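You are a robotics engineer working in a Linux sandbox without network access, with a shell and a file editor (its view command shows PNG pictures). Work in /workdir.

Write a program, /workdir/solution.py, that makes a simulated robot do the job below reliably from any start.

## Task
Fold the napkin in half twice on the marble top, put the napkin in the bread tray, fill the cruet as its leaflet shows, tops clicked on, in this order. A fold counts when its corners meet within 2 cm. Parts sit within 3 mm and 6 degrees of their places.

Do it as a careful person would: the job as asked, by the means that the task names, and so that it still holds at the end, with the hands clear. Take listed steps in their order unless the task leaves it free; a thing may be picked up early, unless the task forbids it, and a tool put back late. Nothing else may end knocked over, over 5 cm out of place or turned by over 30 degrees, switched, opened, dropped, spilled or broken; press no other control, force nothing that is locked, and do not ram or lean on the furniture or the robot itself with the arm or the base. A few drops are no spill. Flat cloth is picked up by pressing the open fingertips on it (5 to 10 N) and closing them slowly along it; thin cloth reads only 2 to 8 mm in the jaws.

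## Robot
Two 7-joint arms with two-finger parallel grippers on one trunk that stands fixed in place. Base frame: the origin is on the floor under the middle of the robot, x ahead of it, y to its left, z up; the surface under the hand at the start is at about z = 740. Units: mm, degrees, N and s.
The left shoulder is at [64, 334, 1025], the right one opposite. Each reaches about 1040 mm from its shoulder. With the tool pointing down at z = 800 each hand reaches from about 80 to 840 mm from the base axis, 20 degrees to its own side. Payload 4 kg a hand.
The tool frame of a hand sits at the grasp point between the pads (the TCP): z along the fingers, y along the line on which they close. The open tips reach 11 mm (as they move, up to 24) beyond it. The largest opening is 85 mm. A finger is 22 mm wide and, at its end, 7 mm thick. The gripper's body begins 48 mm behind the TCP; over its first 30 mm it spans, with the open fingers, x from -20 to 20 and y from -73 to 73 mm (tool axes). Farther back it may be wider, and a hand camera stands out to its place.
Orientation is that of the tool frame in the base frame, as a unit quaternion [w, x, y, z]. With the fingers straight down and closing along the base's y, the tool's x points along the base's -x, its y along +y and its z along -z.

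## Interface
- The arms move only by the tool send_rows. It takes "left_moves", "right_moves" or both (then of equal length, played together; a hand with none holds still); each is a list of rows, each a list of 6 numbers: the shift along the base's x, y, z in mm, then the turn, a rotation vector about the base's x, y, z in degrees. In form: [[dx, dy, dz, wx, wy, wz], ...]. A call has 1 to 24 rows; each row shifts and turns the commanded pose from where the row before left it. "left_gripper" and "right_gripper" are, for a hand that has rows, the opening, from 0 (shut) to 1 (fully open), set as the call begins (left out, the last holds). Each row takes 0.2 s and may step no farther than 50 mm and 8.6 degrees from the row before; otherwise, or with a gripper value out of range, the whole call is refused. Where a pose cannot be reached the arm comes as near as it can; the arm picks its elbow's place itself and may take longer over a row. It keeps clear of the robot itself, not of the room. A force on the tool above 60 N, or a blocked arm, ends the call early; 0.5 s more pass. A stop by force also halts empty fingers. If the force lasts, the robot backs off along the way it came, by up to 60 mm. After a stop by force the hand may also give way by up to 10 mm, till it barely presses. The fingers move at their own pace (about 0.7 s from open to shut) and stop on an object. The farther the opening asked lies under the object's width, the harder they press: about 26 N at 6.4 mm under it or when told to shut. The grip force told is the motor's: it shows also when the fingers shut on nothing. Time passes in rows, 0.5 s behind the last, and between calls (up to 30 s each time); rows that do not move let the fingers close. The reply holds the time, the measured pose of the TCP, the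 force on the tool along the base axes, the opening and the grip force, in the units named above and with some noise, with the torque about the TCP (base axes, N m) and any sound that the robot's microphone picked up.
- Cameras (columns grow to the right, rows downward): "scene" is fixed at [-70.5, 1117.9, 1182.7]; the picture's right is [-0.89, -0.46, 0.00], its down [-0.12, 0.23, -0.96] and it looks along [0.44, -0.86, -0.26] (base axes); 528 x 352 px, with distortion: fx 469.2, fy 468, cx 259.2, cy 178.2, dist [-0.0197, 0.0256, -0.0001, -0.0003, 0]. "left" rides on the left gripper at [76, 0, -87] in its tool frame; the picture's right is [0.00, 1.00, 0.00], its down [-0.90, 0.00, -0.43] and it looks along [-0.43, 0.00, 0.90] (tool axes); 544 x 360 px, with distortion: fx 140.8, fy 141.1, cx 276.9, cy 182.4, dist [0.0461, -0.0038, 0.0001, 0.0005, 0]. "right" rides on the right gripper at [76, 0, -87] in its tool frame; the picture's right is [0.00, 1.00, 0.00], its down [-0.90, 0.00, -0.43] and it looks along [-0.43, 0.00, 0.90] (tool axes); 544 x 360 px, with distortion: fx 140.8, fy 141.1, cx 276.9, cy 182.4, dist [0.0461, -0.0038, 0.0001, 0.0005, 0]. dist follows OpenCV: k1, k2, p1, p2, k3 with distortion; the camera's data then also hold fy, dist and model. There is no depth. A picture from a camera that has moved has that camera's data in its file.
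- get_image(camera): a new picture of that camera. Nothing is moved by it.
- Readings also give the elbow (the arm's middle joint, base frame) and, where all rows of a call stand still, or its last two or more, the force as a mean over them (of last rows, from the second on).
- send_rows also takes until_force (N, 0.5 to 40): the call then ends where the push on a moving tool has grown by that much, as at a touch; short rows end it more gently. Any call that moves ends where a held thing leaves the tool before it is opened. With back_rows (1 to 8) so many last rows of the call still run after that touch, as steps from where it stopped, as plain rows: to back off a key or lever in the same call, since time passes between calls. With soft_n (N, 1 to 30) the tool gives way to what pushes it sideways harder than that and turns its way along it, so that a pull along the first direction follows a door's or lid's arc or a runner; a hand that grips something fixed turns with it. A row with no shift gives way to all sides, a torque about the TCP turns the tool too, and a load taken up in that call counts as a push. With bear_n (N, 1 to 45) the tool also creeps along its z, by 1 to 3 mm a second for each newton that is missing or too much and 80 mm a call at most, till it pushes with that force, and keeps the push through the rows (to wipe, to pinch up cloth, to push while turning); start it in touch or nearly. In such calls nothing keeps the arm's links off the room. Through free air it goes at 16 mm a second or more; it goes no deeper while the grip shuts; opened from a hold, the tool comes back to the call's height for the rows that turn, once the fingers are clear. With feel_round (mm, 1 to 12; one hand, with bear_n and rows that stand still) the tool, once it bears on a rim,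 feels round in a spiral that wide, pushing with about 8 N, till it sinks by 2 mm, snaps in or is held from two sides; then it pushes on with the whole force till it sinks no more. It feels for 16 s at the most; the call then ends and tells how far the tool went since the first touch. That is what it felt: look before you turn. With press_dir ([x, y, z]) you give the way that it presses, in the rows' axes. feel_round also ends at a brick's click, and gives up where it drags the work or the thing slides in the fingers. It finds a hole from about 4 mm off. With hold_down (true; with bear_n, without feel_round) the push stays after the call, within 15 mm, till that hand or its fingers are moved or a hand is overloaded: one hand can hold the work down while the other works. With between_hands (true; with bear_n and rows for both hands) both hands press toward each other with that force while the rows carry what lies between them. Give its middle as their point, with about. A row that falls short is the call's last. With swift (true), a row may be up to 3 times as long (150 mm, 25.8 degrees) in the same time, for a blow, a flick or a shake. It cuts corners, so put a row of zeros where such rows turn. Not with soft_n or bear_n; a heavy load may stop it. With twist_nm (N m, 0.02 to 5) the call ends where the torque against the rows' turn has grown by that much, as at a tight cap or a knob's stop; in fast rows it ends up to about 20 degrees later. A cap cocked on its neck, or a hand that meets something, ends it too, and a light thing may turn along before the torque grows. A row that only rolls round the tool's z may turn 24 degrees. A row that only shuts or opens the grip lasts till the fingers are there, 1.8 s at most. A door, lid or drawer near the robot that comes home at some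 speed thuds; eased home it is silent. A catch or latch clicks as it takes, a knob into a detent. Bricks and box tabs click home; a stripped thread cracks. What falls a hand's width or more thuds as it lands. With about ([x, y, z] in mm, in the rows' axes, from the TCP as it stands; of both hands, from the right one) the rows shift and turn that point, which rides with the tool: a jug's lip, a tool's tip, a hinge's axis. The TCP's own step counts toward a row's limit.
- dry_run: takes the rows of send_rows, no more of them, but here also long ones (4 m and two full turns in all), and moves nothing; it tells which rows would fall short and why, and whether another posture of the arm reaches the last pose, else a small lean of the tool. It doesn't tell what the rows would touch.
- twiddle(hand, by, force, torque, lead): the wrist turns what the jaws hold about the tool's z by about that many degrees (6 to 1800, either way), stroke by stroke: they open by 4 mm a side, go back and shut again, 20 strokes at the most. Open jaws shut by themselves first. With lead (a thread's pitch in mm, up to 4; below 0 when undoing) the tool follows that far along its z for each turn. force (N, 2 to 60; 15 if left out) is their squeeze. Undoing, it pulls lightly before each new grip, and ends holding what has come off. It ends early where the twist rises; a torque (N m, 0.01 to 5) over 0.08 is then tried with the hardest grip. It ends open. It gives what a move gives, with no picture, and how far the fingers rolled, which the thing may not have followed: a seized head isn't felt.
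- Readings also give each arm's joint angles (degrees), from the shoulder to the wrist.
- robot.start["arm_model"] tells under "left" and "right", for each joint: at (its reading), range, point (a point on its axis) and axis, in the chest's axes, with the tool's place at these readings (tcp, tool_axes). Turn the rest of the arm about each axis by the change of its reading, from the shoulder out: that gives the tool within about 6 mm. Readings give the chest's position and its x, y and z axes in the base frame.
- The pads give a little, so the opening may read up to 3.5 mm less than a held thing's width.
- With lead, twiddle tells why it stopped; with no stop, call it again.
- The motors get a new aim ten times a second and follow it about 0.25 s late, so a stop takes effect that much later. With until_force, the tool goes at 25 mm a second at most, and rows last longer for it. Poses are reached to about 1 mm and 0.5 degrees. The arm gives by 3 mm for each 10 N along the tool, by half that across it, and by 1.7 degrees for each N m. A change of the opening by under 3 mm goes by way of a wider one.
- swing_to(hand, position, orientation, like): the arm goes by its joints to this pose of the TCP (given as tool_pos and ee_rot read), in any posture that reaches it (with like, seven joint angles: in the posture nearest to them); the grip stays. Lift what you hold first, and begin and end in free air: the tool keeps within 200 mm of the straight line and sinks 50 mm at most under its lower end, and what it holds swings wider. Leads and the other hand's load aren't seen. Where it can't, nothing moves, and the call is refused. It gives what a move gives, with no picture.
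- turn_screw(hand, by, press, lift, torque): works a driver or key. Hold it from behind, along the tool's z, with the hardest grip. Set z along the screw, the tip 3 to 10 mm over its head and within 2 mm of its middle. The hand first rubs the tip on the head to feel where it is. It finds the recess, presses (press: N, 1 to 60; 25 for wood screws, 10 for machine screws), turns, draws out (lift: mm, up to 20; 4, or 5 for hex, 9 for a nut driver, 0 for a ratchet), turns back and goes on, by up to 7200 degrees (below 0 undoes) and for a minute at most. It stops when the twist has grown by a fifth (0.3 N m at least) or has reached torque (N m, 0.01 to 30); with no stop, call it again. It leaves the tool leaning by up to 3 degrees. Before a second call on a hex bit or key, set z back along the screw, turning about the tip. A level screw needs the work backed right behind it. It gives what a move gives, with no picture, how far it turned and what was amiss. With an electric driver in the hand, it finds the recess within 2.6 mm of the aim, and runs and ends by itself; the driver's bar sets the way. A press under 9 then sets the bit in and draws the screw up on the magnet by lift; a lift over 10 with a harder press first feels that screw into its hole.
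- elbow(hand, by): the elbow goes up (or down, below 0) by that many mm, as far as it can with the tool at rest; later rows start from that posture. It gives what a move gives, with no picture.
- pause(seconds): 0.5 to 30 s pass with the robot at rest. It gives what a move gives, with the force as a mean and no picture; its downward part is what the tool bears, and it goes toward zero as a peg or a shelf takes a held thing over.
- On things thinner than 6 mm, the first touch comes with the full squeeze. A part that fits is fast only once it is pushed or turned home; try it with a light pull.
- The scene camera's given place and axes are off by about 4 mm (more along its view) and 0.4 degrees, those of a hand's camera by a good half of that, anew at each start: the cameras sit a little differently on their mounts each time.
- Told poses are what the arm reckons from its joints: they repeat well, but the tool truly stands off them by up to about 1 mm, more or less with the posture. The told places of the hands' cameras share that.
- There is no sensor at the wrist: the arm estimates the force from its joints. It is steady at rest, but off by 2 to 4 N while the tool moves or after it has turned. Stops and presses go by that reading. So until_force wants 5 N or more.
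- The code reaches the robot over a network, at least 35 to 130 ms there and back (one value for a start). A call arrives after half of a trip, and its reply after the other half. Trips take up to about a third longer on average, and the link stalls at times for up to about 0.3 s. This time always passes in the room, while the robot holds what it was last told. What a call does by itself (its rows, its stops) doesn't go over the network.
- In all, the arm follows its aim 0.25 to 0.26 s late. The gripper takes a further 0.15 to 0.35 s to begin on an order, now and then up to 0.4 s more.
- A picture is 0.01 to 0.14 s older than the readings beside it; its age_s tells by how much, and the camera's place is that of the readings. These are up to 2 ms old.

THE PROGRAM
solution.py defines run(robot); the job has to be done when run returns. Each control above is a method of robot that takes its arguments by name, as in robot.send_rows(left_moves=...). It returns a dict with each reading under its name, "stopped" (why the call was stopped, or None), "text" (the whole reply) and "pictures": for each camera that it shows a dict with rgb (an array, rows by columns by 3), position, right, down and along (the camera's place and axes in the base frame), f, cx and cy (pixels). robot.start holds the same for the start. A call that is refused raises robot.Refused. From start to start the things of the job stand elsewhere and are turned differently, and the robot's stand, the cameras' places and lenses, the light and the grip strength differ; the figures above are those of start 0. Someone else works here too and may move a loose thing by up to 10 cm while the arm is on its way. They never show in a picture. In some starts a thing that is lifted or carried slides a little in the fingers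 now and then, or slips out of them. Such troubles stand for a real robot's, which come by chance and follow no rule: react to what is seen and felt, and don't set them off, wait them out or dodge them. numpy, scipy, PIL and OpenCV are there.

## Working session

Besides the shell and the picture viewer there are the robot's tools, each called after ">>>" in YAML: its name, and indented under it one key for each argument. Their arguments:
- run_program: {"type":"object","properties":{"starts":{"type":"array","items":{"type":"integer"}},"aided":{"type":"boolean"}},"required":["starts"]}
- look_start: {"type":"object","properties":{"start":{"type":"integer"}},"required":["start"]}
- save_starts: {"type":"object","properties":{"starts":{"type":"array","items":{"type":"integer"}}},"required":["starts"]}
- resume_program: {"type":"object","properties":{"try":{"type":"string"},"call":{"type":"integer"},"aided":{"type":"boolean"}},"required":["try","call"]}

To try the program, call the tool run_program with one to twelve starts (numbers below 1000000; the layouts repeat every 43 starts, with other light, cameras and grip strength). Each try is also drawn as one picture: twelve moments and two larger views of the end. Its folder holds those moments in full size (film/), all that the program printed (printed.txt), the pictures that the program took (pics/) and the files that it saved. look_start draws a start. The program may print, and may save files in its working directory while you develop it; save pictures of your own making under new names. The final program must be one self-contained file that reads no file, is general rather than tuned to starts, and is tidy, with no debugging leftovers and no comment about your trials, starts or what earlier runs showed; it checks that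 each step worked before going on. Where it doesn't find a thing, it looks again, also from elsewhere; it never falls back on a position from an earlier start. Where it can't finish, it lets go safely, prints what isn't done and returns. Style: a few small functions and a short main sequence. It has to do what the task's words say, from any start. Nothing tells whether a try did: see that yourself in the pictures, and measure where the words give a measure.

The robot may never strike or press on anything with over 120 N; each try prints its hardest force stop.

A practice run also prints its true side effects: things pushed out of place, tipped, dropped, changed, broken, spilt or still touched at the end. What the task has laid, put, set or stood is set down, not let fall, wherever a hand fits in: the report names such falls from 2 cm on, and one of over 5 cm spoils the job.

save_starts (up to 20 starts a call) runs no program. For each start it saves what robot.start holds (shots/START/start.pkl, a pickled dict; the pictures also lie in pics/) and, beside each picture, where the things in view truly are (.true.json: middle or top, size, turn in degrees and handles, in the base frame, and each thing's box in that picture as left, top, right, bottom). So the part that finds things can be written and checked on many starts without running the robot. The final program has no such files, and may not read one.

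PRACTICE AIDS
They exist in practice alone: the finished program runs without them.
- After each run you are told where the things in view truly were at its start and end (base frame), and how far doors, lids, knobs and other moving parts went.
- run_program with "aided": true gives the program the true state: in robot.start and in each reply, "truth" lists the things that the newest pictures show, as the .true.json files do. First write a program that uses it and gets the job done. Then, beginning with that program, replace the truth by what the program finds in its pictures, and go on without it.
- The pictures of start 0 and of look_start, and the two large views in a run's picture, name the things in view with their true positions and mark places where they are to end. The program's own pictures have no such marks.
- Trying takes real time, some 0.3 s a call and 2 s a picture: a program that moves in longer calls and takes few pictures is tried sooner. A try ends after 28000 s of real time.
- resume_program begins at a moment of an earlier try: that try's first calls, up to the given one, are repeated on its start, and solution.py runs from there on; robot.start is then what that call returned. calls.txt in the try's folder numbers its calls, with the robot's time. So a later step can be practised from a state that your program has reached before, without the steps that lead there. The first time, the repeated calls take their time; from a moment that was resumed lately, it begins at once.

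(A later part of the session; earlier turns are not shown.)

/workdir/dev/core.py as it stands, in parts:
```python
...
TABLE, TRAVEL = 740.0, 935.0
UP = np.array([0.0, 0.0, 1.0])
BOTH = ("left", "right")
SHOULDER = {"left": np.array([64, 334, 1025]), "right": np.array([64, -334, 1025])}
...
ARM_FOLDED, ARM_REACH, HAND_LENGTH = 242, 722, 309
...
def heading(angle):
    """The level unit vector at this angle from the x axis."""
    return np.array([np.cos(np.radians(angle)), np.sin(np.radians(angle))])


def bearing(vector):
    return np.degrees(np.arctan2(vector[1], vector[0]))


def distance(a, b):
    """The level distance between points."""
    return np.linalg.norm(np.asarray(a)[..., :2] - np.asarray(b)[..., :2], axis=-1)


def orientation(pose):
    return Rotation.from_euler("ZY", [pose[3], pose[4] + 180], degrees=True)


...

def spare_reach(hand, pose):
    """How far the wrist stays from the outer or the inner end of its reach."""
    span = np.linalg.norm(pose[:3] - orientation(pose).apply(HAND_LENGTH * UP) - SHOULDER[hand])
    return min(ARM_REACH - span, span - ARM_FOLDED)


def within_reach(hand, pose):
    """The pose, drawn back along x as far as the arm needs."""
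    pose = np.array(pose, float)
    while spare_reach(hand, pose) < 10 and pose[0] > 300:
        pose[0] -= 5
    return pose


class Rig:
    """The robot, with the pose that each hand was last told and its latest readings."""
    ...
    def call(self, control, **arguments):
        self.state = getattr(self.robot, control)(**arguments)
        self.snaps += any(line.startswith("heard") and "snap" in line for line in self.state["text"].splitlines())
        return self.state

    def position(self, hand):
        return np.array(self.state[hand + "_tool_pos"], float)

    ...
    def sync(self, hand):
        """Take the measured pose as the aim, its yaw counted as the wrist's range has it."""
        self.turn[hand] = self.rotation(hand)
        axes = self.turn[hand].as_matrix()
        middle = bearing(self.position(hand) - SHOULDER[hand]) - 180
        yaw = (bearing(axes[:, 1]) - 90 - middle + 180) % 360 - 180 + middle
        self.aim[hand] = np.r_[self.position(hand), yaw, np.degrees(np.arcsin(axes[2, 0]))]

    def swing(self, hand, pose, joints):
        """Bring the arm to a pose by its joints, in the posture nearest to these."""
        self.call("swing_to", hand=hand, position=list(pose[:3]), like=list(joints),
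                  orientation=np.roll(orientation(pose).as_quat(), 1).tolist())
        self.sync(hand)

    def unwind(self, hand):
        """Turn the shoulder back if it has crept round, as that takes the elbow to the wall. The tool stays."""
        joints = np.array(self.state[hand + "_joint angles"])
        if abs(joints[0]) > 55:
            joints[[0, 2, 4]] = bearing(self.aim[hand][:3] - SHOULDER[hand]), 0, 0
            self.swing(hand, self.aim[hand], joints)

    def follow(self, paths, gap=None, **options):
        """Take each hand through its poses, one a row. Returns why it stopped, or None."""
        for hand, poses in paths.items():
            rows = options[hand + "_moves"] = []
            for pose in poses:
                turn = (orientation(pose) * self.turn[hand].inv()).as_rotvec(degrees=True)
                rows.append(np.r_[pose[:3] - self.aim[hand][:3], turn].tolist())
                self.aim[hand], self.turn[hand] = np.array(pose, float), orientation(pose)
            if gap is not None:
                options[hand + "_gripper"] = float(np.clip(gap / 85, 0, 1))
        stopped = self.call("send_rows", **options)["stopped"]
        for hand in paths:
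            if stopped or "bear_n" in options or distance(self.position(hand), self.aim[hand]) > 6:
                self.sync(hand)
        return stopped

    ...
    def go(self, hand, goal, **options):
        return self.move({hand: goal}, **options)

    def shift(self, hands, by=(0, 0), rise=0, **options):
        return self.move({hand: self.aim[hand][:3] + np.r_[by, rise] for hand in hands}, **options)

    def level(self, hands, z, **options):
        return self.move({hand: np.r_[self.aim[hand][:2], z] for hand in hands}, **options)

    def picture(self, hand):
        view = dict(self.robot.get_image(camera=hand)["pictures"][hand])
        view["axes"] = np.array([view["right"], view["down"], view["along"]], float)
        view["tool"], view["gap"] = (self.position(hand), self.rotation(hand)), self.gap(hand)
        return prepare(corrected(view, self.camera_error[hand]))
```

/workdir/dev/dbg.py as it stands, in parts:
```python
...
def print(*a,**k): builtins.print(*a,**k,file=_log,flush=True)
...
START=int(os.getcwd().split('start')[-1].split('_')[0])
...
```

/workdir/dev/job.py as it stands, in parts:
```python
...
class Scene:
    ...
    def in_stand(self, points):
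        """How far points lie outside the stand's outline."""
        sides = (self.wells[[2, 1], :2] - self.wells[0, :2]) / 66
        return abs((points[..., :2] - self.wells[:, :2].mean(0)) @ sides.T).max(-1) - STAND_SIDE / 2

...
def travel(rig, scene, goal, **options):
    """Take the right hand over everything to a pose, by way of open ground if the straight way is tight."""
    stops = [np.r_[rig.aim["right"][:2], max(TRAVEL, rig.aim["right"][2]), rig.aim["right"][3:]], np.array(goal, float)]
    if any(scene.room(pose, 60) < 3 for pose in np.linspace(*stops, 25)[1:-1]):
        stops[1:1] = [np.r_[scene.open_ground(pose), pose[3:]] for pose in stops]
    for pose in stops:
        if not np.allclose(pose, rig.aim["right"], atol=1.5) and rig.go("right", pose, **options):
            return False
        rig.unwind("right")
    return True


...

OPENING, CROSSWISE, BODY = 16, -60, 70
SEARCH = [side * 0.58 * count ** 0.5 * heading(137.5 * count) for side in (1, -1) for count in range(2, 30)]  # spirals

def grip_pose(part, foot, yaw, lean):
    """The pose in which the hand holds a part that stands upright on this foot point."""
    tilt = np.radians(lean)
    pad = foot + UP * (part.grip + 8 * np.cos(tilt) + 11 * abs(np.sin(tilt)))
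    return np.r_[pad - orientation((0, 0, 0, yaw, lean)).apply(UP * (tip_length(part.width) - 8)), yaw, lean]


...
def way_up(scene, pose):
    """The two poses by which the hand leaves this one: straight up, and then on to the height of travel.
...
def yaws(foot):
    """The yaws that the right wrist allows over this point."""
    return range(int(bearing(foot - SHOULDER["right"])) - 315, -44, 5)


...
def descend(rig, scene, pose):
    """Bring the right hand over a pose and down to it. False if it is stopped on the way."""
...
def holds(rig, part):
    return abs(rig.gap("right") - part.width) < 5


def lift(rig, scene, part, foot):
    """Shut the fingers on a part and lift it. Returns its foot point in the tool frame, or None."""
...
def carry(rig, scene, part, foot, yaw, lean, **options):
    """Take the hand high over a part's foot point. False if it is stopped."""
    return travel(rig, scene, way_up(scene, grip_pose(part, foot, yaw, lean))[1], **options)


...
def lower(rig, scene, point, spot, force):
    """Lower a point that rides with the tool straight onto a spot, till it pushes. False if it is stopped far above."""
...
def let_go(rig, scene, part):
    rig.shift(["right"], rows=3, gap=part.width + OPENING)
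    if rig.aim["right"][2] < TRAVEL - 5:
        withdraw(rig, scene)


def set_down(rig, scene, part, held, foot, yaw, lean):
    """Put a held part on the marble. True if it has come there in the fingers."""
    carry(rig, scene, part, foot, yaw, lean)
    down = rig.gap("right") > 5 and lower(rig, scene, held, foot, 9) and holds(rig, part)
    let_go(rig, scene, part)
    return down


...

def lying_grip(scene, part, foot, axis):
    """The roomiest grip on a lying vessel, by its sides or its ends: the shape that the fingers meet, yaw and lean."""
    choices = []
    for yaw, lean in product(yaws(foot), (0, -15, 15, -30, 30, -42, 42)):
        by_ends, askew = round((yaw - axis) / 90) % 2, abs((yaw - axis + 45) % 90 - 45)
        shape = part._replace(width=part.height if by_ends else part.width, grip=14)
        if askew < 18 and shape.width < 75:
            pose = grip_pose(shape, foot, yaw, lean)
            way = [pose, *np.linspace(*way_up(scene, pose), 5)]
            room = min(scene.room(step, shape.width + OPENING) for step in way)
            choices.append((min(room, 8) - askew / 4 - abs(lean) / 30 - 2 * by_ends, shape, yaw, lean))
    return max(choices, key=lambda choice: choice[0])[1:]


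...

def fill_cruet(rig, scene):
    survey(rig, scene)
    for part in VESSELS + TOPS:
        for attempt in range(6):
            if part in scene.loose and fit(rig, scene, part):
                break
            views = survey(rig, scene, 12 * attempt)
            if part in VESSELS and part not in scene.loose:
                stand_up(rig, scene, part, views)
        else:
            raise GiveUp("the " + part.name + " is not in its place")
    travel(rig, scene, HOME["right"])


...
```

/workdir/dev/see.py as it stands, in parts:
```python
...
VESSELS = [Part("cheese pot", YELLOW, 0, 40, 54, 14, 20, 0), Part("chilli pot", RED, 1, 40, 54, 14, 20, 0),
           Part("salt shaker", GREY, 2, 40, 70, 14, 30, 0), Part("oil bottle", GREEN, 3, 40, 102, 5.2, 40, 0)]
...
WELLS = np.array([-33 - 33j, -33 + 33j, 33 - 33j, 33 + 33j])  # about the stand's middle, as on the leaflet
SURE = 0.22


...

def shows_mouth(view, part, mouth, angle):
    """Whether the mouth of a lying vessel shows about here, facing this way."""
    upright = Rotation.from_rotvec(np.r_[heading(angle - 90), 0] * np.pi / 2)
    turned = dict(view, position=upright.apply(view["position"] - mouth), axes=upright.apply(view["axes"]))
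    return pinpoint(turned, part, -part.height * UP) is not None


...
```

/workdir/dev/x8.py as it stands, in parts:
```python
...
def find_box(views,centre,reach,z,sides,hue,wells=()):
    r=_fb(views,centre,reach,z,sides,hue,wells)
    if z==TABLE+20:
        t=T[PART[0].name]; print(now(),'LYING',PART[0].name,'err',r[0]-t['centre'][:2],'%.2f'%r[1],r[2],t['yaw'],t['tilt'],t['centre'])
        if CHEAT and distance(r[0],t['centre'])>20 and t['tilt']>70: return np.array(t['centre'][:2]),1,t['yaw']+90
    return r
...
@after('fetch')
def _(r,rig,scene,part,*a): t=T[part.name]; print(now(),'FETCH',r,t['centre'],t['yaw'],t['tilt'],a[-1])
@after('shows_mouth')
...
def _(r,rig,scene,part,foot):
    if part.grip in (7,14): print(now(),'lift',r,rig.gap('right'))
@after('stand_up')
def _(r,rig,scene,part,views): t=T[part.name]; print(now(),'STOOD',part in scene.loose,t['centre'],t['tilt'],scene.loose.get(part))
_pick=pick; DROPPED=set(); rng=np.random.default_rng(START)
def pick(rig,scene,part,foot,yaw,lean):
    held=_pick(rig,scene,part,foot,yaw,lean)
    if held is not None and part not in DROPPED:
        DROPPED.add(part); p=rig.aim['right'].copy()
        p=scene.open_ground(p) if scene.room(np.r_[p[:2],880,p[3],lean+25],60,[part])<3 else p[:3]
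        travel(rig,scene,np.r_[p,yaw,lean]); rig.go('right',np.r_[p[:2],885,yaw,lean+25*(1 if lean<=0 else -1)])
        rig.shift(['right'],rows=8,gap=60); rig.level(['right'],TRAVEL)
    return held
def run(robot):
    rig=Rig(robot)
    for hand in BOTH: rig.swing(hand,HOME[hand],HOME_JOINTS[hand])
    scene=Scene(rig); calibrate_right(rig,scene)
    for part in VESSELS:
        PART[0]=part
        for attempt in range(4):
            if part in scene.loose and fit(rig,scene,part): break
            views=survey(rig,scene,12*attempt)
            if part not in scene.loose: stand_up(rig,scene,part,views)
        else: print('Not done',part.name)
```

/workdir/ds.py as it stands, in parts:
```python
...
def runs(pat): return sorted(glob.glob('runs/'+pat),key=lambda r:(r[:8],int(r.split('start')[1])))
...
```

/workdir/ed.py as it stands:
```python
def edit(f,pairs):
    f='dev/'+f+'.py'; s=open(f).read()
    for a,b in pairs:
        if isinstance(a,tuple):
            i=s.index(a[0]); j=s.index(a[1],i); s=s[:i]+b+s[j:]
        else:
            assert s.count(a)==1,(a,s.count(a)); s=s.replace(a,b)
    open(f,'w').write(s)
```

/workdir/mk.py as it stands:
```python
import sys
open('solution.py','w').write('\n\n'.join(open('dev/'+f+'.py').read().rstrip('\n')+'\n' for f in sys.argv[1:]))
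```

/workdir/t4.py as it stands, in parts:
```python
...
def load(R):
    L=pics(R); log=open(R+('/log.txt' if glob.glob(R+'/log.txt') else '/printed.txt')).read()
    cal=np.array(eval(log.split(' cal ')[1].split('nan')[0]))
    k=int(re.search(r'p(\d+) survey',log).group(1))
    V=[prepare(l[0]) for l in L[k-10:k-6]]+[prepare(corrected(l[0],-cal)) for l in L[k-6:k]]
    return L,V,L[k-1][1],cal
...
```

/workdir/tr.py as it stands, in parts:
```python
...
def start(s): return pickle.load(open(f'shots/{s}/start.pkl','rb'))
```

```bash
cd /workdir && tr_() { awk -v a=$2 -v b=$3 '$1>=a && $1<=b' runs/$1/trace.txt | sed 's/send_ r//; s/F \[[^]]*\]//; s/stopped in row//; s/(right hand): //' | cut -c1-175; }; tr_ 049_start452 146 206; echo; tr_ 049_start451 145 185; python3 - <<'E'
import pickle,glob
f=sorted(glob.glob('/workdir/shots/*/start.pkl'))[0]
m=pickle.load(open(f,'rb'))['arm_model']['right']
print(m)
E
```

```text
146.1  5 {} [589.9  23.9 859.7] [-60.   -0.2]  E [ 359 -164 1270] J [29 54 -9 54  8 71 81] g 56.8 
147.6  4 {} [589.4  24.1 935.2] [-60.   -0.2]  E [ 346 -170 1288] J [ 30  51 -10  47   8  81  82] g 56.4 
149.6  6 {'right_gripper': 0.6588235294117647} [585.7  29.7 934.8] [-60. -40.]  E [ 288  -36 1222] J [53 62  6 37 31 95 69] g 56.4 
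152.9  4 {} [585.1  29.6 858.9] [-60. -40.]  E [ 371  -82 1160] J [ 39  71 -43  41  73 102  52] g 56.4 
157.2  18 {'until_force': 12} [585.6  29.8 769.4] [-60. -40.]  E [ 383  -74 1109] J [ 39  78 -42  42  75  96  47] g 56.4 
160.8  13 {} [596.2  12.2 768.7] [-60.  50.]  E [ 475 -394  998] J [ -7  94 -85  47  39  78  88] g 56.8 
162.6  4 {'right_gripper': 0.0} [596.2  12.3 768.7] [-60.  50.]  E [ 475 -394  998] J [ -7  94 -85  47  39  78  88] g 39.6 
164.2  5 {} [595.6  13.2 859. ] [-60.  50.]  E [ 474 -395 1051] J [ -7  87 -87  47  37  82  83] g 39.6 
165.6  6 {} [616.7 -21.5 888.1] [-60.  50.]  E [ 472 -398 1067] J [ -7  85 -88  40  35  89  86] g 39.6  4 the arm was blocked (upper arm on something outside); the commanded p
166.7  2 {} [617.4 -22.4 934.8] [-59.9  49.9]  E [ 470 -391 1095] J [ -6  81 -88  38  33  92  84] g 39.6 
169.9  13 {} [586.4  29.1 935.6] [-60. -40.]  E [ 361  -87 1190] J [ 40  67 -46  36  75 108  58] g 39.6 
171.3  4 {} [586.6  29.4 859.8] [-60. -40.]  E [ 376  -87 1157] J [ 38  72 -46  41  76 103  52] g 39.6 
174.2  11 {'until_force': 12} [587.   28.9 806.7] [-60. -40.]  E [ 383  -82 1132] J [ 38  75 -45  43  76  99  48] g 39.3 
175.2  2 {} [585.8  30.4 806.8] [-60. -40.]  E [ 382  -80 1130] J [ 38  76 -45  43  76  99  48] g 39.3 
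178.9  17 {'until_force': 9} [585.7  31.4 781.6] [-60. -40.]  E [ 386  -79 1114] J [ 38  78 -45  42  78  98  47] g 39.3  15 the force on the tool changed by as much as was ask
180.5  3 {'right_gripper': 0.6588235294117647} [584.8  30.8 781.6] [-60. -40.]  E [ 386  -80 1115] J [ 38  78 -45  43  77  98  47] g 56.8 
181.9  4 {} [585.1  30.6 859.6] [-60. -40.]  E [ 374  -84 1160] J [ 38  71 -45  41  75 102  52] g 56.8 
182.8  4 {} [585.2  30.6 859.4] [-60. -40.]  E [ 375  -85 1159] J [ 39  72 -45  41  75 102  52] g 56.8 
184.1  1 {'right_gripper': 0.6588235294117647} [579.4  30.  860.1] [-60. -40.]  E [ 373  -86 1162] J [ 38  71 -45  43  74 102  51] g 56.8 
187.7  15 {'right_gripper': 0.6588235294117647} [578.9  21.2 860.1] [-151.    0.]  E [ 428 -251 1210] J [ 13  64 -59  57  51  81 -31] g 56.8 
188.5  1 {'right_gripper': 0.6588235294117647} [589.5  21.6 859.5] [-151.    0.]  E [ 431 -245 1205] J [ 14  65 -59  53  51  82 -29] g 56.8 
190.2  4 {} [588.   22.3 784.5] [-151.    0.]  E [ 446 -246 1170] J [ 13  70 -57  58  55  75 -32] g 56.8 
192.5  7 {'until_force': 12} [588.2  22.  760.8] [-151.    0.]  E [ 449 -245 1161] J [ 13  71 -55  59  55  72 -33] g 55.4  7 the force on the tool changed by as much as was as
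194.0  3 {'right_gripper': 0.6588235294117647} [588.3  22.3 760.8] [-151.3    0.1]  E [ 449 -245 1161] J [ 13  71 -55  59  55  72 -33] g 55.4 
196.4  5 {} [588.4  22.2 858.8] [-151.3    0.1]  E [ 429 -246 1207] J [ 14  64 -58  54  51  81 -29] g 55.1 
197.8  4 {} [587.5  21.8 934.2] [-151.3    0.1]  E [ 413 -240 1234] J [ 15  60 -60  47  49  90 -26] g 55.1 
201.4  11 {'right_gripper': 1.0} [ 438.2 -365.5  898.6] [-180.    0.]  E [ 221 -536 1353] J [-50  39 -68 109  42  61 -36] g 85.1 
203.1  4 {} [ 578.4 -365.   899. ] [-180.    0.]  E [ 322 -523 1292] J [-34  51 -61  82  45  74 -30] g 85.1 
204.5  4 {} [ 634.4 -365.1  899.4] [-180.    0.]  E [ 359 -504 1263] J [-28  56 -59  68  46  79 -25] g 85.1  3 the arm was blocked; the commanded pose is now the measured one

145.3  4 {} [392.3  17.6 935.1] [-60.  -0.]  E [ 222 -203 1392] J [ 39  29 -10  89   5  61  69] g 56.2 
147.2  6 {'right_gripper': 0.6588235294117647} [388.8  24.7 935.5] [-60. -40.]  E [ 176  -57 1323] J [68 44  3 73 29 87 46] g 56.2 
148.2 swing r 0 {} [388.   25.5 934.9] [-60. -40.]  E [ 165  -50 1321] J [70 45  7 73 27 86 48] g 56.2 
149.4  3 {} [388.2  26.4 860.2] [-60. -40.]  E [ 173  -21 1287] J [70 51  8 76 26 78 44] g 56.2 
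153.6  18 {'until_force': 12} [388.1  26.2 769.7] [-60. -40.]  E [ 186   10 1236] J [70 59  7 77 26 70 39] g 56.2 
155.8  4 {'right_gripper': 0.0} [387.9  26.1 769.9] [-60. -40.]  E [ 186   10 1237] J [70 59  7 77 26 70 39] g 39.1 
157.4  5 {} [387.8  25.7 859.1] [-60. -40.]  E [ 175  -22 1287] J [70 51  7 76 26 78 43] g 39.1 
158.8  4 {} [388.3  25.5 934.6] [-60. -40.]  E [ 163  -49 1320] J [70 45  8 73 26 86 48] g 39.1 
159.7 swing r 0 {} [388.4  25.4 935. ] [-60. -40.]  E [ 163  -49 1320] J [70 45  8 73 26 86 48] g 39.1 
162.9  13 {} [453.1 -85.8 935. ] [-60.  50.]  E [ 342 -372 1334] J [ -7  42 -19  90 -34  72 128] g 39.1 
164.7  6 {} [397.5   9.6 859.5] [-60.  50.]  E [ 373 -330 1306] J [  1  48 -23 100 -41  52 131] g 39.1 
167.7  12 {'until_force': 12} [397.8  10.4 804.3] [-60.  50.]  E [ 404 -327 1266] J [  1  55 -23 100 -42  47 137] g 39.1 
168.7  2 {} [397.6   8.7 804.5] [-60.  50.]  E [ 404 -328 1266] J [  1  55 -23 100 -41  47 137] g 39.1 
172.6  17 {'until_force': 9} [397.2   9.5 776.6] [-60.  50.]  E [ 419 -329 1243] J [  1  58 -23 100 -41  45 139] g 39.1  17 the force on the tool changed by as much as was ask
173.8  3 {'right_gripper': 0.6588235294117647} [397.1   9.4 776.5] [-60.4  50. ]  E [ 419 -329 1243] J [  1  58 -23 100 -41  45 139] g 56.6 
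175.4  5 {} [396.7   8.9 860.3] [-60.4  50. ]  E [ 373 -333 1306] J [  0  48 -24 100 -40  52 131] g 56.6 
177.3  6 {} [451.5 -87.1 934.7] [-60.4  50. ]  E [ 341 -378 1333] J [ -8  43 -20  90 -34  72 128] g 56.6 
181.4  15 {'right_gripper': 0.6588235294117647} [393.6  17.1 935. ] [-149.    0.]  E [ 150 -126 1382] J [ 67  31  34  90 -18  64   1] g 56.6 
183.2 swing r 0 {} [393.1  17.8 934.9] [-149.    0.]  E [ 185 -165 1390] J [54 29 12 89 -6 62 -9] g 56.2 
184.6  3 {} [391.1  17.4 859.4] [-149.    0.]  E [ 207 -139 1370] J [53 34 11 95 -8 50 -8] g 56.2 
{'at': [118.28, -34.63, 80.88, 92.54, 34.21, 92.98, 142.73], 'range': [[-175.0, 175.0], [-126.0, 126.0], [-175.0, 175.0], [2.0, 145.0], [-175.0, 175.0], [-117.0, 117.0], [-175.0, 175.0]], 'point': [[60.0, -330.0, -128.4], [64.7, -327.5, 0.0], [127.0, -429.7, 173.1], [180.3, -530.9, 349.8], [342.7, -400.9, 364.5], [426.8, -336.7, 370.2], [426.9, -336.5, 202.7]], 'axis': [[0.0, 0.0, 1.0], [-0.8806, -0.4738, 0.0], [-0.2693, 0.5004, -0.8228], [-0.5245, 0.6404, 0.5611], [-0.795, -0.6042, -0.0535], [-0.6051, 0.7962, -0.0004], [-0.0015, -0.0006, 1.0]], 'slides': [False, False, False, False, False, False, False], 'tcp': [427.1, -336.4, 60.7], 'tool_axes': [[-1.0, 0.0006, -0.0015], [0.0006, 1.0, 0.0006], [0.0015, 0.0006, -1.0]]}
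```

```bash
cd /workdir && cat > t23.py <<'E'
import re,sys
from ds import *
for R in [r for p in sys.argv[1:] for r in runs(p+'_*')]:
    T=pickle.load(open(sorted(glob.glob(R+'/p*.pkl'))[-1],'rb'))[1]; wall=T['marble top']['top'][1]-485
    rows=[q for q in open(R+'/trace.txt') if q.split()[2]=='r']
    J=np.array([[int(x) for x in re.search(r' J \[(.*?)\]',q).group(1).split()] for q in rows]); E=np.array([[int(x) for x in re.search(r' E \[(.*?)\]',q).group(1).split()] for q in rows])
    print(R[5:],'j0',J[:,0].min(),J[:,0].max(),'j2',J[:,2].min(),J[:,2].max(),'j5',J[2:,5].min(),J[:,5].max(),'j6',J[:,6].min(),J[:,6].max(),'elbow-wall',int((E[:,1]-wall).min()),'z',E[:,2].min(),'swings',sum(' swing ' in q for q in rows)-1)
E
python3 t23.py 045 046 048
```

```text
045_start20 j0 -3 37 j2 -7 38 j5 27 96 j6 -71 123 elbow-wall 144 z 1181 swings 0
045_start76 j0 -7 71 j2 -4 45 j5 28 96 j6 -68 93 elbow-wall 141 z 1228 swings 4
045_start77 j0 -5 40 j2 -2 39 j5 24 93 j6 -70 106 elbow-wall 183 z 1216 swings 0
045_start78 j0 -10 46 j2 -19 55 j5 15 95 j6 -124 87 elbow-wall 137 z 1179 swings 0
045_start79 j0 -5 40 j2 -9 40 j5 22 95 j6 -75 88 elbow-wall 135 z 1193 swings 0
045_start83 j0 0 55 j2 0 40 j5 46 96 j6 -76 92 elbow-wall 163 z 1180 swings 1
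045_start85 j0 -10 57 j2 -19 47 j5 17 98 j6 -69 91 elbow-wall 108 z 1223 swings 2
045_start161 j0 -17 55 j2 -15 46 j5 15 83 j6 -59 96 elbow-wall 90 z 1251 swings 1
046_start83 j0 -5 39 j2 0 53 j5 25 97 j6 -118 95 elbow-wall 135 z 1177 swings 0
046_start430 j0 -8 39 j2 0 51 j5 21 93 j6 -117 92 elbow-wall 166 z 1191 swings 0
046_start431 j0 -1 40 j2 -1 41 j5 17 98 j6 -69 96 elbow-wall 157 z 1182 swings 0
046_start432 j0 -12 28 j2 0 37 j5 17 95 j6 -70 140 elbow-wall 194 z 1181 swings 0
046_start433 j0 -19 49 j2 -15 44 j5 9 84 j6 -57 114 elbow-wall 146 z 1246 swings 0
046_start434 j0 -6 60 j2 -12 43 j5 25 88 j6 -80 91 elbow-wall 135 z 1207 swings 1
046_start435 j0 -16 49 j2 0 45 j5 8 78 j6 -62 105 elbow-wall 152 z 1283 swings 0
046_start436 j0 -8 64 j2 -5 48 j5 10 90 j6 -62 138 elbow-wall 136 z 1232 swings 1
048_start437 j0 -10 44 j2 -2 47 j5 11 75 j6 -62 92 elbow-wall 218 z 1285 swings 0
048_start438 j0 -12 33 j2 -17 40 j5 23 104 j6 -124 132 elbow-wall 168 z 1167 swings 0
048_start439 j0 -7 57 j2 -3 46 j5 37 92 j6 -67 97 elbow-wall 171 z 1205 swings 1
048_start440 j0 -12 42 j2 -2 45 j5 -7 110 j6 -62 114 elbow-wall 208 z 1182 swings 0
048_start441 j0 -10 57 j2 -18 44 j5 13 93 j6 -63 94 elbow-wall 108 z 1180 swings 1
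048_start442 j0 -1 47 j2 -1 40 j5 21 94 j6 -76 98 elbow-wall 160 z 1202 swings 0
048_start443 j0 -2 48 j2 -5 42 j5 18 89 j6 -65 111 elbow-wall 150 z 1237 swings 0
048_start444 j0 0 38 j2 -1 39 j5 25 96 j6 -112 128 elbow-wall 167 z 1182 swings 0
048_start445 j0 -7 36 j2 -7 38 j5 19 95 j6 -111 88 elbow-wall 131 z 1184 swings 0
048_start446 j0 -4 45 j2 -3 40 j5 19 93 j6 -79 97 elbow-wall 148 z 1222 swings 0
048_start447 j0 -15 81 j2 -12 57 j5 12 91 j6 -67 122 elbow-wall 146 z 1226 swings 1
048_start448 j0 -21 63 j2 -16 53 j5 5 78 j6 -63 92 elbow-wall 134 z 1266 swings 2
```

```bash
cd /workdir && awk '$2>=163 && $2<=166' runs/049_start452/calls.txt; cat > dev/x7.py <<'E'
def run(robot):
    rig=Rig(robot)
    for h in BOTH: rig.sync(h)
    def st(m): builtins.print(m,rig.state['clock'],np.array(rig.state['right_tool_pos']),'E',np.array(rig.state['right_elbow']).astype(int),'J',np.array(rig.state['right_joint angles']).astype(int),(rig.state.get('stopped') or '')[:80])
    def up():
        try: rig.call('elbow',hand='right',by=200); st('  elbow'); 
        except robot.Refused as e: builtins.print(e)
    def sw(pose):
        pose=np.array(pose,float); b=bearing(pose[:3]-orientation(pose).apply(HAND_LENGTH*UP)-SHOULDER['right'])
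        try: rig.swing('right',pose,[b,14,0,99,0,67,180+pose[3]-b]); st('swing')
        except robot.Refused as e: builtins.print(e)
    st('start'); up(); builtins.print(rig.state['text'][:300]); up()
    for x,y in ((500,-40),(300,-100)):
        for lean in (0,-40,50):
            sw((x,y,900,-55,lean)); rig.level(['right'],800); st('  down'); rig.level(['right'],900); up()
E
python3 mk.py core see job dbg x7
```

```text
84 164.2 s send_rows
85 165.6 s send_rows
```

>>> resume_program:
  try: "049_start452"
  call: 84
  aided: true

```text
start 452: the program ran to its end; ended at 217 s after 26 calls; force stops 0; side effects: cr cheese is still touched; picture: runs/050_start452/film.png
truly, at the start (base frame, mm): napkin middle [648.0, 29.0, 741.0], its own corners [[491.0, 161.0, 741.0], [508.0, -121.0, 741.0], [805.0, -111.0, 741.0], [787.0, 186.0, 741.0]], 100% lying open; marble top top [743.0, -15.0, 740.0], turned -90.0 degrees; tray top [535.0, 332.0, 745.0], turned -87.0 degrees; cruet stand middle [740.0, -283.0, 751.0], turned -89.0 degrees; oil bottle middle [524.0, -360.0, 791.0], turned 127.0 degrees; salt shaker middle [458.0, -105.0, 775.0], turned 30.0 degrees; chilli pot middle [705.0, -402.0, 767.0], turned -136.0 degrees; cheese pot middle [611.0, -218.0, 767.0], turned 172.0 degrees; bottle cap middle [503.0, -245.0, 748.0], turned 173.0 degrees; shaker top middle [618.0, -327.0, 749.0], turned -63.0 degrees; chilli pot lid middle [636.0, -427.0, 747.0], turned 96.0 degrees; cheese pot lid middle [699.0, -162.0, 747.0], turned 86.0 degrees; bread tray middle [535.0, 332.0, 757.0], turned -87.0 degrees
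truly, at the end (base frame, mm): napkin middle [648.0, 29.0, 741.0], its own corners [[491.0, 162.0, 741.0], [509.0, -122.0, 741.0], [806.0, -111.0, 741.0], [787.0, 186.0, 741.0]], 100% lying open; marble top top [743.0, -15.0, 740.0], turned -90.0 degrees; tray top [535.0, 332.0, 745.0], turned -87.0 degrees; cruet stand middle [740.0, -283.0, 751.0], turned -89.0 degrees; oil bottle middle [524.0, -360.0, 791.0], turned 127.0 degrees; salt shaker middle [458.0, -105.0, 775.0], turned 30.0 degrees; chilli pot middle [705.0, -402.0, 767.0], turned -136.0 degrees; cheese pot middle [290.0, -86.0, 889.0], turned 35.0 degrees; bottle cap middle [503.0, -245.0, 748.0], turned 173.0 degrees; shaker top middle [618.0, -327.0, 749.0], turned -63.0 degrees; chilli pot lid middle [636.0, -427.0, 747.0], turned 96.0 degrees; cheese pot lid middle [699.0, -162.0, 747.0], turned 86.0 degrees; bread tray middle [535.0, 332.0, 757.0], turned -87.0 degrees; label middle [688.0, 548.0, 816.0], turned -90.0 degrees; mailer right inner wall middle [555.0, 624.0, 741.0], turned to 0.0 degrees (shut 90.0, open 0.0); label feeder middle [741.0, 548.0, 777.0], turned -90.0 degrees
truly, parts that move: mailer right inner wall turns from 90 (shut) to 0 (open) degrees: 0 at the start, 0 to 0 on the way, 0 at the end
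start 164.2 [595.9  13.2 858.9] E [ 474 -395 1050] J [ -7  87 -87  47  37  82  83] 
  elbow 167.7 [595.7  12.9 858.8] E [ 447 -295 1186] J [  5  67 -17  48 -31  81 114] 
clock: 167.7
left_tool_pos: [449.8, 299.9, 999.9]
left_ee_rot: [-0.001, 0.708, 0.707, -0.001]
left_contact_force: [-3.2, 1.2, 0.1]
left_wrist_torque: [0.0, -0.39, 0.05]
left_finger_gap: 85.1
left_grasp_force: 0.1
left_joint angles: [6.2, 14.0, 2.5, 99.1, -0.6, 66.9, -93.4]
left_elbow: [162.0, 323.9,
  elbow 168.9 [595.8  12.9 858.5] E [ 441 -271 1191] J [  9  66  -6  48 -40  84 118] 
swing 172.0 [499.9 -39.5 900.5] E [ 270 -191 1362] J [34 36  2 82 -1 61 92] 
  down 173.4 [500.1 -40.  799.6] E [ 310 -170 1322] J [33 44  0 88 -1 46 92] 
  elbow 175.7 [499.3 -40.1 899.6] E [ 273 -197 1362] J [33 36  0 82  0 60 91] 
swing 178.1 [500.1 -40.3 900. ] E [ 199  -58 1314] J [63 46 17 79 27 69 61] 
  down 179.3 [500.1 -39.5 800.8] E [ 219  -20 1262] J [63 55 16 82 28 59 54] 
  elbow 181.5 [499.8 -39.8 900.4] E [ 201  -61 1314] J [63 46 16 80 28 69 60] 
swing 187.0 [499.7 -39.8 899.9] E [ 394 -321 1281] J [  2  52 -13  74 -35  78 127] 
  down 188.4 [500.  -39.8 800.7] E [ 429 -315 1224] J [  2  61 -12  75 -35  70 134] 
  elbow 190.6 [500.  -40.4 900.1] E [ 393 -319 1280] J [  2  52 -12  74 -35  78 127] 
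swing 194.8 [ 300.1 -100.3  900.5] E [ 166 -282 1429] J [ 27  16 -20 119   7  45  73] 
  down 196.0 [299.2 -99.7 800. ] E [ 235 -223 1392] J [ 32  29 -14 126  16  25  64] 
  elbow 198.3 [ 299.6 -100.1  899.8] E [ 169 -282 1428] J [ 26  16 -21 119   8  45  72] 
swing 201.7 [ 300.2 -100.   900.4] E [  86 -109 1382] J [ 84  31  17 111  26  64  40] 
  down 202.9 [ 299.5 -100.1  799.6] E [  98  -34 1322] J [ 83  44  16 114  27  50  32] 
  elbow 205.2 [ 299.6 -100.1  899.4] E [  87 -108 1380] J [ 84  31  17 111  26  64  40] 
swing 212.4 [300.1 -99.6 899.8] E [ 302 -404 1359] J [-15  37 -29 118 -33  56 138] 
  down 213.6 [ 299.1 -100.   800.7] E [ 381 -421 1281] J [-14  52 -28 119 -32  41 146] 
  elbow 216.7 [ 300.  -100.4  899.8] E [ 291 -331 1376] J [  0  33  -5 118 -44  64 151]
```

```bash
cd /workdir && cp dev/core.py dev/core5.py && python3 - <<'E'
from ed import *
edit('core',[(('def spare_reach(','def within_reach('),'''def to_wrist(hand, pose):
    """From the shoulder to the wrist."""
    return pose[:3] - orientation(pose).apply(HAND_LENGTH * UP) - SHOULDER[hand]


def spare_reach(hand, pose):
    """How far the wrist stays from the outer or the inner end of its reach."""
    span = np.linalg.norm(to_wrist(hand, pose))
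    return min(ARM_REACH - span, span - ARM_FOLDED)


'''),
(('    def unwind(','    def follow('),'''    def straighten(self, pose):
        """Swing the right arm to a pose, with its elbow up and its wrist unwound."""
        joints, side = np.array(self.state["right_joint angles"]), bearing(to_wrist("right", pose))
        joints[[0, 2, 4, 5, 6]] = side, 0, 0, abs(joints[5]), 180 + pose[3] - side
        self.swing("right", pose, joints)

    def unwind(self):
        """Straighten the right arm if its shoulder has crept round, as that takes the elbow to the wall."""
        joints = self.state["right_joint angles"]
        if abs(joints[0]) > 55 or joints[2] < -25:
            self.straighten(self.aim["right"])

'''),
('''            if stopped or "bear_n" in options or distance(self.position(hand), self.aim[hand]) > 6:''',
'''            if stopped or np.any(abs(self.position(hand) - self.aim[hand][:3]) > [5, 5, 12]):'''),
])
s=open('dev/job.py').read().replace('rig.unwind("right")','rig.unwind()'); open('dev/job.py','w').write(s)
edit('job',[(('def lying_grip(','def fill_cruet('),'''def lying_grip(scene, part, middle, axis):
    """The roomiest grip on a lying vessel, by its sides or its ends: the shape that the fingers meet, yaw and lean."""
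    outward, choices = heading(bearing(middle - SHOULDER["right"])), []
    for yaw, lean in product(yaws(middle), (0, -12, 12, -24, 24, -36, 36)):
        by_ends, askew = round((yaw - axis) / 90) % 2, abs((yaw - axis + 45) % 90 - 45)
        shape = part._replace(width=part.height if by_ends else part.width, grip=-6)
        if askew < 18 and shape.width < 75 and -lean * heading(yaw) @ outward < 22:
            pose = grip_pose(shape, middle, yaw, lean)
            way = [pose, *np.linspace(*way_up(scene, pose), 5)]
            room = min(scene.room(step, shape.width + OPENING) for step in way)
            choices.append((min(room, 8) - askew / 4 - abs(lean) / 30 - 2 * by_ends, shape, yaw, lean))
    return max(choices, key=lambda choice: choice[0])[1:]


def fetch(rig, scene, part, views, goal):
    """Find a vessel that has fallen over, and lay it crosswise with its middle at the goal. True if it lies there."""
    middle, axis = find_lying(views, part, (scene.front + 230, scene.wall + 350), (190, 320))
    if middle is None:
        return False
    shape, yaw, lean = lying_grip(scene, part, middle, axis)
    carry(rig, scene, shape, middle, yaw, lean, gap=shape.width + OPENING)
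    held = lift(rig, scene, shape, middle) if descend(rig, scene, grip_pose(shape, middle, yaw, lean)) else None
    if held is None:
        let_go(rig, scene, shape)
        return False
    if shape.width != part.width:
        return set_down(rig, scene, shape, held, goal, CROSSWISE - 90, 0)
    return set_down(rig, scene, shape, held, goal, CROSSWISE - 180 * (lean > 0), lean)


def stand_up(rig, scene, part, views):
    """Stand a fallen vessel on its foot: grip it leaning one way, and set it down leaning the other."""
    foot = np.array([max(scene.front + 110, 420), scene.wall + 520, TABLE])
    middle, to_foot = foot + UP * part.width / 2, np.r_[heading(CROSSWISE), 0] * min(part.height, BODY) / 2
    if not fetch(rig, scene, part, views, middle):
        return
    poses = [grip_pose(part._replace(grip=-13), middle, CROSSWISE, lean) for lean in (-40, 50)]

    def swing_over(pose):
        rig.straighten(np.r_[pose[:2], 900, pose[3:]])

    swing_over(poses[0])
    rig.level(["right"], 860, gap=part.width + OPENING)
    down = descend(rig, scene, poses[0])
    mouth = middle + to_foot - np.r_[heading(CROSSWISE), 0] * part.height
    if not shows_mouth(rig.picture("right"), part, mouth, CROSSWISE + 180):
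        poses, to_foot = poses[::-1], -to_foot
        rig.level(["right"], 900, step=20)
        swing_over(poses[0])
        down = descend(rig, scene, poses[0])
    held = lift(rig, scene, part, middle + to_foot) if down else None
    if held is not None:
        swing_over(poses[1])
        if holds(rig, part) and lower(rig, scene, held, foot, 9):
            scene.loose[part] = foot
    let_go(rig, scene, part)
    swing_over(np.r_[foot, -150, 0])


'''),
('OPENING, CROSSWISE, BODY = 16, -60, 70\n','OPENING, CROSSWISE = 16, -60\n'),
])
edit('see',[('def shows_mouth(','''def find_lying(views, part, centre, reach):
    """The middle of a vessel that lies on its side, or None, and the heading of its axis."""
    z = TABLE + part.width / 2
    spot, score, axis = find_box(views, centre, reach, z, (min(part.height, BODY), part.width), part.hue)
    return np.r_[spot, z] if score > SURE / 2 else None, axis


def shows_mouth('''),('SURE = 0.22\n','BODY = 70  # the greatest length of a vessel without its neck\nSURE = 0.22\n')])
edit('x8',[(('_pick=pick;','def run('),'''_pick=pick; DROPPED=set(); rng=np.random.default_rng(START)
def pick(rig,scene,part,foot,yaw,lean):
    held=_pick(rig,scene,part,foot,yaw,lean)
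    if held is not None and part not in DROPPED and holds(rig,part):
        DROPPED.add(part)
        for _ in range(99):
            p=np.array([rng.uniform(scene.front+130,min(scene.front+260,600)),scene.wall+rng.uniform(110,330),TRAVEL])
            if scene.in_stand(p)>40 and all(distance(p,f)>(75 if q in VESSELS else 30) for q,f in scene.loose.items() if q!=part): break
        y=rng.uniform(-110,-60)
        travel(rig,scene,np.r_[p,y,0]); rig.go('right',np.r_[p[:2],885,y,max(lean-42,-45)])
        rig.shift(['right'],rows=8,gap=60); rig.go('right',np.r_[p,y,0])
    return held
'''),("t['centre'],t['yaw'],t['tilt'],a[-1])","t['centre'],t['yaw'],t['tilt'],a[-1])"),('part.grip in (7,14)','part.grip<0'),('    for part in VESSELS:\n','    for part in VESSELS[::-1]:\n')])
E
python3 mk.py core see job dbg x8
```

```text
(no output)
```

>>> run_program:
  starts: [450,452,453,454]
  aided: true

```text
start 450: the program ran to its end; ended at 853 s after 461 calls; force stops 0; side effects: none; picture: runs/051_start450/film.png
truly, at the start (base frame, mm): napkin middle [635.0, 29.0, 741.0], its own corners [[495.0, 180.0, 741.0], [477.0, -103.0, 741.0], [774.0, -130.0, 741.0], [792.0, 167.0, 741.0]], 100% lying open; marble top top [743.0, -15.0, 740.0], turned -90.0 degrees; tray top [532.0, 332.0, 745.0], turned -89.0 degrees; cruet stand middle [746.0, -369.0, 751.0], turned -39.0 degrees; oil bottle middle [516.0, -263.0, 791.0], turned 169.0 degrees; salt shaker middle [587.0, -187.0, 775.0], turned 48.0 degrees; chilli pot middle [436.0, -376.0, 767.0], turned 97.0 degrees; cheese pot middle [602.0, -431.0, 767.0], turned -87.0 degrees; bottle cap middle [800.0, -149.0, 748.0], turned 3.0 degrees; shaker top middle [512.0, -439.0, 749.0],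 turned 43.0 degrees; chilli pot lid middle [591.0, -330.0, 747.0], turned -104.0 degrees; cheese pot lid middle [512.0, -370.0, 747.0], turned 178.0 degrees; bread tray middle [532.0, 332.0, 757.0], turned -89.0 degrees
truly, at the end (base frame, mm): napkin middle [636.0, 30.0, 741.0], its own corners [[500.0, 186.0, 741.0], [479.0, -105.0, 741.0], [774.0, -129.0, 741.0], [793.0, 168.0, 741.0]], 100% lying open; marble top top [743.0, -15.0, 740.0], turned -90.0 degrees; tray top [532.0, 332.0, 745.0], turned -89.0 degrees; cruet stand middle [746.0, -369.0, 751.0], turned -39.0 degrees; oil bottle middle [568.0, -31.0, 760.0], turned 122.0 degrees; salt shaker middle [440.0, -8.0, 760.0], turned 20.0 degrees; chilli pot middle [700.0, -375.0, 773.0], turned -35.0 degrees; cheese pot middle [751.0, -415.0, 773.0], turned -138.0 degrees; shaker top middle [512.0, -439.0, 749.0], turned 43.0 degrees; chilli pot lid middle [591.0, -330.0, 747.0], turned -104.0 degrees; cheese pot lid middle [512.0, -370.0, 747.0], turned 178.0 degrees; bread tray middle [532.0, 332.0, 757.0], turned -89.0 degrees; cruet leaflet middle [954.0, -195.0, 873.0], turned -90.0 degrees; label middle [688.0, 548.0, 816.0], turned -90.0 degrees; mailer right inner wall middle [555.0, 624.0, 741.0], turned to 0.0 degrees (shut 90.0, open 0.0); label feeder middle [741.0, 548.0, 777.0], turned -90.0 degrees
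truly, parts that move: mailer right inner wall turns from 90 (shut) to 0 (open) degrees: 0 at the start, 0 to 0 on the way, 0 at the end

start 452: the program crashed; ended at 879 s after 476 calls; force stops 0; side effects: cr cheese was dropped, not set down; cr oil was dropped, not set down; cr chilli was dropped, not set down; picture: runs/051_start452/film.png
truly, at the start (base frame, mm): napkin middle [648.0, 29.0, 741.0], its own corners [[491.0, 161.0, 741.0], [508.0, -121.0, 741.0], [805.0, -111.0, 741.0], [787.0, 186.0, 741.0]], 100% lying open; marble top top [743.0, -15.0, 740.0], turned -90.0 degrees; tray top [535.0, 332.0, 745.0], turned -87.0 degrees; cruet stand middle [740.0, -283.0, 751.0], turned -89.0 degrees; oil bottle middle [524.0, -360.0, 791.0], turned 127.0 degrees; salt shaker middle [458.0, -105.0, 775.0], turned 30.0 degrees; chilli pot middle [705.0, -402.0, 767.0], turned -136.0 degrees; cheese pot middle [611.0, -218.0, 767.0], turned 172.0 degrees; bottle cap middle [503.0, -245.0, 748.0], turned 173.0 degrees; shaker top middle [618.0, -327.0, 749.0], turned -63.0 degrees; chilli pot lid middle [636.0, -427.0, 747.0], turned 96.0 degrees; cheese pot lid middle [699.0, -162.0, 747.0], turned 86.0 degrees; bread tray middle [535.0, 332.0, 757.0], turned -87.0 degrees
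truly, at the end (base frame, mm): napkin middle [648.0, 29.0, 741.0], its own corners [[492.0, 165.0, 741.0], [510.0, -125.0, 741.0], [805.0, -111.0, 741.0], [787.0, 185.0, 741.0]], 100% lying open; marble top top [743.0, -15.0, 740.0], turned -90.0 degrees; tray top [535.0, 332.0, 745.0], turned -87.0 degrees; cruet stand middle [739.0, -283.0, 751.0], turned -90.0 degrees; salt shaker middle [771.0, -318.0, 781.0], turned 103.0 degrees; chilli pot middle [705.0, -251.0, 775.0], turned -52.0 degrees; cheese pot middle [497.0, 29.0, 760.0], turned 32.0 degrees; bottle cap middle [452.0, -230.0, 748.0], turned -150.0 degrees; shaker top middle [652.0, -315.0, 749.0], turned -59.0 degrees; chilli pot lid middle [719.0, -461.0, 747.0], turned 95.0 degrees; cheese pot lid middle [699.0, -162.0, 747.0], turned 86.0 degrees; bread tray middle [535.0, 332.0, 757.0], turned -87.0 degrees; label middle [688.0, 548.0, 816.0], turned -90.0 degrees; mailer right inner wall middle [555.0, 624.0, 741.0], turned to 0.0 degrees (shut 90.0, open 0.0); label feeder middle [741.0, 548.0, 777.0], turned -90.0 degrees
truly, parts that move: mailer right inner wall turns from 90 (shut) to 0 (open) degrees: 0 at the start, 0 to 0 on the way, 0 at the end
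Traceback (most recent call last):
  File "solution.py", line 1283, in run
    if part not in scene.loose: stand_up(rig,scene,part,views)
                                ~~~~~~~~^^^^^^^^^^^^^^^^^^^^^^
  File "solution.py", line 1175, in w
    r=g(*a,**k)
  File "solution.py", line 789, in stand_up
    swing_over(np.r_[foot, -150, 0])
    ~~~~~~~~~~^^^^^^^^^^^^^^^^^^^^^^
  File "solution.py", line 772, in swing_over
    rig.straighten(np.r_[pose[:2], 900, pose[3:]])
    ~~~~~~~~~~~~~~^^^^^^^^^^^^^^^^^^^^^^^^^^^^^^^^
  File "solution.py", line 113, in straighten
    self.swing("right", pose, joints)
    ~~~~~~~~~~^^^^^^^^^^^^^^^^^^^^^^^
  File "solution.py", line 105, in swing
    self.call("swing_to", hand=hand, position=list(pose[:3]), like=list(joints),
    ~~~~~~~~~^^^^^^^^^^^^^^^^^^^^^^^^^^^^^^^^^^^^^^^^^^^^^^^^^^^^^^^^^^^^^^^^^^^
  File "solution.py", line 1230, in call2
    r=_call2(s,c,**k)
  File "solution.py", line 1156, in call
    r=_call(s,c,**k); note(r)
  File "solution.py", line 82, in call
    self.state = getattr(self.robot, control)(**arguments)
                 ~~~~~~~~~~~~~~~~~~~~~~~~~~~~^^^^^^^^^^^^^
Refused: it found no way there; nothing moved

start 453: the program crashed; ended at 266 s after 168 calls; force stops 0; side effects: cr salt is still touched; picture: runs/051_start453/film.png
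truly, at the start (base frame, mm): napkin middle [593.0, 20.0, 741.0], its own corners [[423.0, 136.0, 741.0], [467.0, -142.0, 741.0], [763.0, -105.0, 741.0], [715.0, 189.0, 741.0]], 100% lying open; marble top top [742.0, -15.0, 740.0], turned -90.0 degrees; tray top [759.0, 367.0, 745.0], turned -87.0 degrees; cruet stand middle [755.0, -317.0, 751.0], turned 90.0 degrees; oil bottle middle [570.0, -256.0, 791.0], turned 25.0 degrees; salt shaker middle [450.0, -83.0, 775.0], turned -18.0 degrees; chilli pot middle [466.0, -431.0, 767.0], turned -126.0 degrees; cheese pot middle [769.0, -175.0, 767.0], turned -173.0 degrees; bottle cap middle [647.0, -205.0, 748.0], turned -127.0 degrees; shaker top middle [603.0, -421.0, 749.0], turned -90.0 degrees; chilli pot lid middle [463.0, -291.0, 747.0], turned -46.0 degrees; cheese pot lid middle [591.0, -334.0, 747.0], turned 148.0 degrees; bread tray middle [759.0, 367.0, 757.0], turned -87.0 degrees
truly, at the end (base frame, mm): napkin middle [593.0, 20.0, 741.0], its own corners [[424.0, 138.0, 741.0], [468.0, -143.0, 741.0], [763.0, -105.0, 741.0], [716.0, 189.0, 741.0]], 100% lying open; marble top top [742.0, -15.0, 740.0], turned -90.0 degrees; tray top [759.0, 367.0, 745.0], turned -87.0 degrees; cruet stand middle [755.0, -317.0, 751.0], turned 90.0 degrees; oil bottle middle [505.0, -266.0, 760.0], turned 7.0 degrees; salt shaker middle [487.0, 62.0, 859.0], turned 29.0 degrees; chilli pot middle [466.0, -431.0, 767.0], turned -126.0 degrees; cheese pot middle [769.0, -175.0, 767.0], turned -173.0 degrees; bottle cap middle [647.0, -205.0, 748.0], turned -127.0 degrees; shaker top middle [625.0, -479.0, 749.0], turned -96.0 degrees; chilli pot lid middle [463.0, -291.0, 747.0], turned -46.0 degrees; cheese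 pot lid middle [613.0, -306.0, 747.0], turned 165.0 degrees; label middle [688.0, 548.0, 816.0], turned -90.0 degrees; bread tray middle [759.0, 367.0, 757.0], turned -87.0 degrees; mailer right inner wall middle [556.0, 624.0, 741.0], turned to 0.0 degrees (shut 90.0, open 0.0); label feeder middle [741.0, 548.0, 777.0], turned -90.0 degrees
truly, parts that move: mailer right inner wall turns from 90 (shut) to 0 (open) degrees: 0 at the start, 0 to 0 on the way, 0 at the end
Traceback (most recent call last):
  File "solution.py", line 1283, in run
    if part not in scene.loose: stand_up(rig,scene,part,views)
                                ~~~~~~~~^^^^^^^^^^^^^^^^^^^^^^
  File "solution.py", line 1175, in w
    r=g(*a,**k)
  File "solution.py", line 785, in stand_up
    swing_over(poses[1])
    ~~~~~~~~~~^^^^^^^^^^
  File "solution.py", line 772, in swing_over
    rig.straighten(np.r_[pose[:2], 900, pose[3:]])
    ~~~~~~~~~~~~~~^^^^^^^^^^^^^^^^^^^^^^^^^^^^^^^^
  File "solution.py", line 113, in straighten
    self.swing("right", pose, joints)
    ~~~~~~~~~~^^^^^^^^^^^^^^^^^^^^^^^
  File "solution.py", line 105, in swing
    self.call("swing_to", hand=hand, position=list(pose[:3]), like=list(joints),
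    ~~~~~~~~~^^^^^^^^^^^^^^^^^^^^^^^^^^^^^^^^^^^^^^^^^^^^^^^^^^^^^^^^^^^^^^^^^^^
  File "solution.py", line 1230, in call2
    r=_call2(s,c,**k)
  File "solution.py", line 1156, in call
    r=_call(s,c,**k); note(r)
  File "solution.py", line 82, in call
    self.state = getattr(self.robot, control)(**arguments)
                 ~~~~~~~~~~~~~~~~~~~~~~~~~~~~^^^^^^^^^^^^^
Refused: it found no way there; nothing moved

start 454: the program ran to its end; ended at 698 s after 379 calls; force stops 0; side effects: none; picture: runs/051_start454/film.png
truly, at the start (base frame, mm): napkin middle [542.0, 45.0, 741.0], its own corners [[382.0, 175.0, 741.0], [405.0, -107.0, 741.0], [702.0, -91.0, 741.0], [678.0, 205.0, 741.0]], 100% lying open; marble top top [593.0, -15.0, 740.0], turned -90.0 degrees; tray top [487.0, 304.0, 745.0], turned -71.0 degrees; cruet stand middle [636.0, -335.0, 751.0], turned -177.0 degrees; oil bottle middle [521.0, -234.0, 791.0], turned -78.0 degrees; salt shaker middle [454.0, -376.0, 775.0], turned -96.0 degrees; chilli pot middle [318.0, -382.0, 767.0], turned -8.0 degrees; cheese pot middle [347.0, -138.0, 767.0], turned -99.0 degrees; bottle cap middle [449.0, -240.0, 748.0], turned 160.0 degrees; shaker top middle [572.0, -165.0, 749.0], turned 17.0 degrees; chilli pot lid middle [472.0, -300.0, 747.0], turned 0.0 degrees; cheese pot lid middle [336.0, -227.0, 747.0], turned 25.0 degrees; bread tray middle [487.0, 304.0, 757.0], turned -71.0 degrees
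truly, at the end (base frame, mm): napkin middle [535.0, 44.0, 740.0], its own corners [[382.0, 180.0, 741.0], [402.0, -115.0, 741.0], [696.0, -91.0, 741.0], [671.0, 202.0, 741.0]], 100% lying open; marble top top [593.0, -15.0, 740.0], turned -90.0 degrees; tray top [487.0, 304.0, 745.0], turned -71.0 degrees; cruet stand middle [636.0, -335.0, 751.0], turned -177.0 degrees; oil bottle middle [381.0, -255.0, 760.0], turned -10.0 degrees; salt shaker middle [604.0, -370.0, 781.0], turned -137.0 degrees; chilli pot middle [667.0, -300.0, 773.0], turned -115.0 degrees; cheese pot middle [600.0, -304.0, 773.0], turned -144.0 degrees; bottle cap middle [449.0, -240.0, 748.0], turned 160.0 degrees; shaker top middle [572.0, -165.0, 749.0], turned 17.0 degrees; chilli pot lid middle [482.0, -264.0, 747.0], turned 9.0 degrees; cheese pot lid middle [336.0, -227.0, 747.0], turned 25.0 degrees; bread tray middle [487.0, 304.0, 757.0], turned -71.0 degrees; cruet leaflet middle [820.0, -116.0, 873.0], turned -89.0 degrees; label middle [538.0, 548.0, 816.0], turned -90.0 degrees; label feeder middle [591.0, 548.0, 777.0], turned -90.0 degrees
truly, parts that move: mailer right inner wall turns from 90 (shut) to 0 (open) degrees: 0 at the start, 0 to 0 on the way, 0 at the end; mailer right wall top turns from 90 (shut) to 0 (open) degrees: 0 at the start, 0 to 0 on the way, 0 at the end
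```

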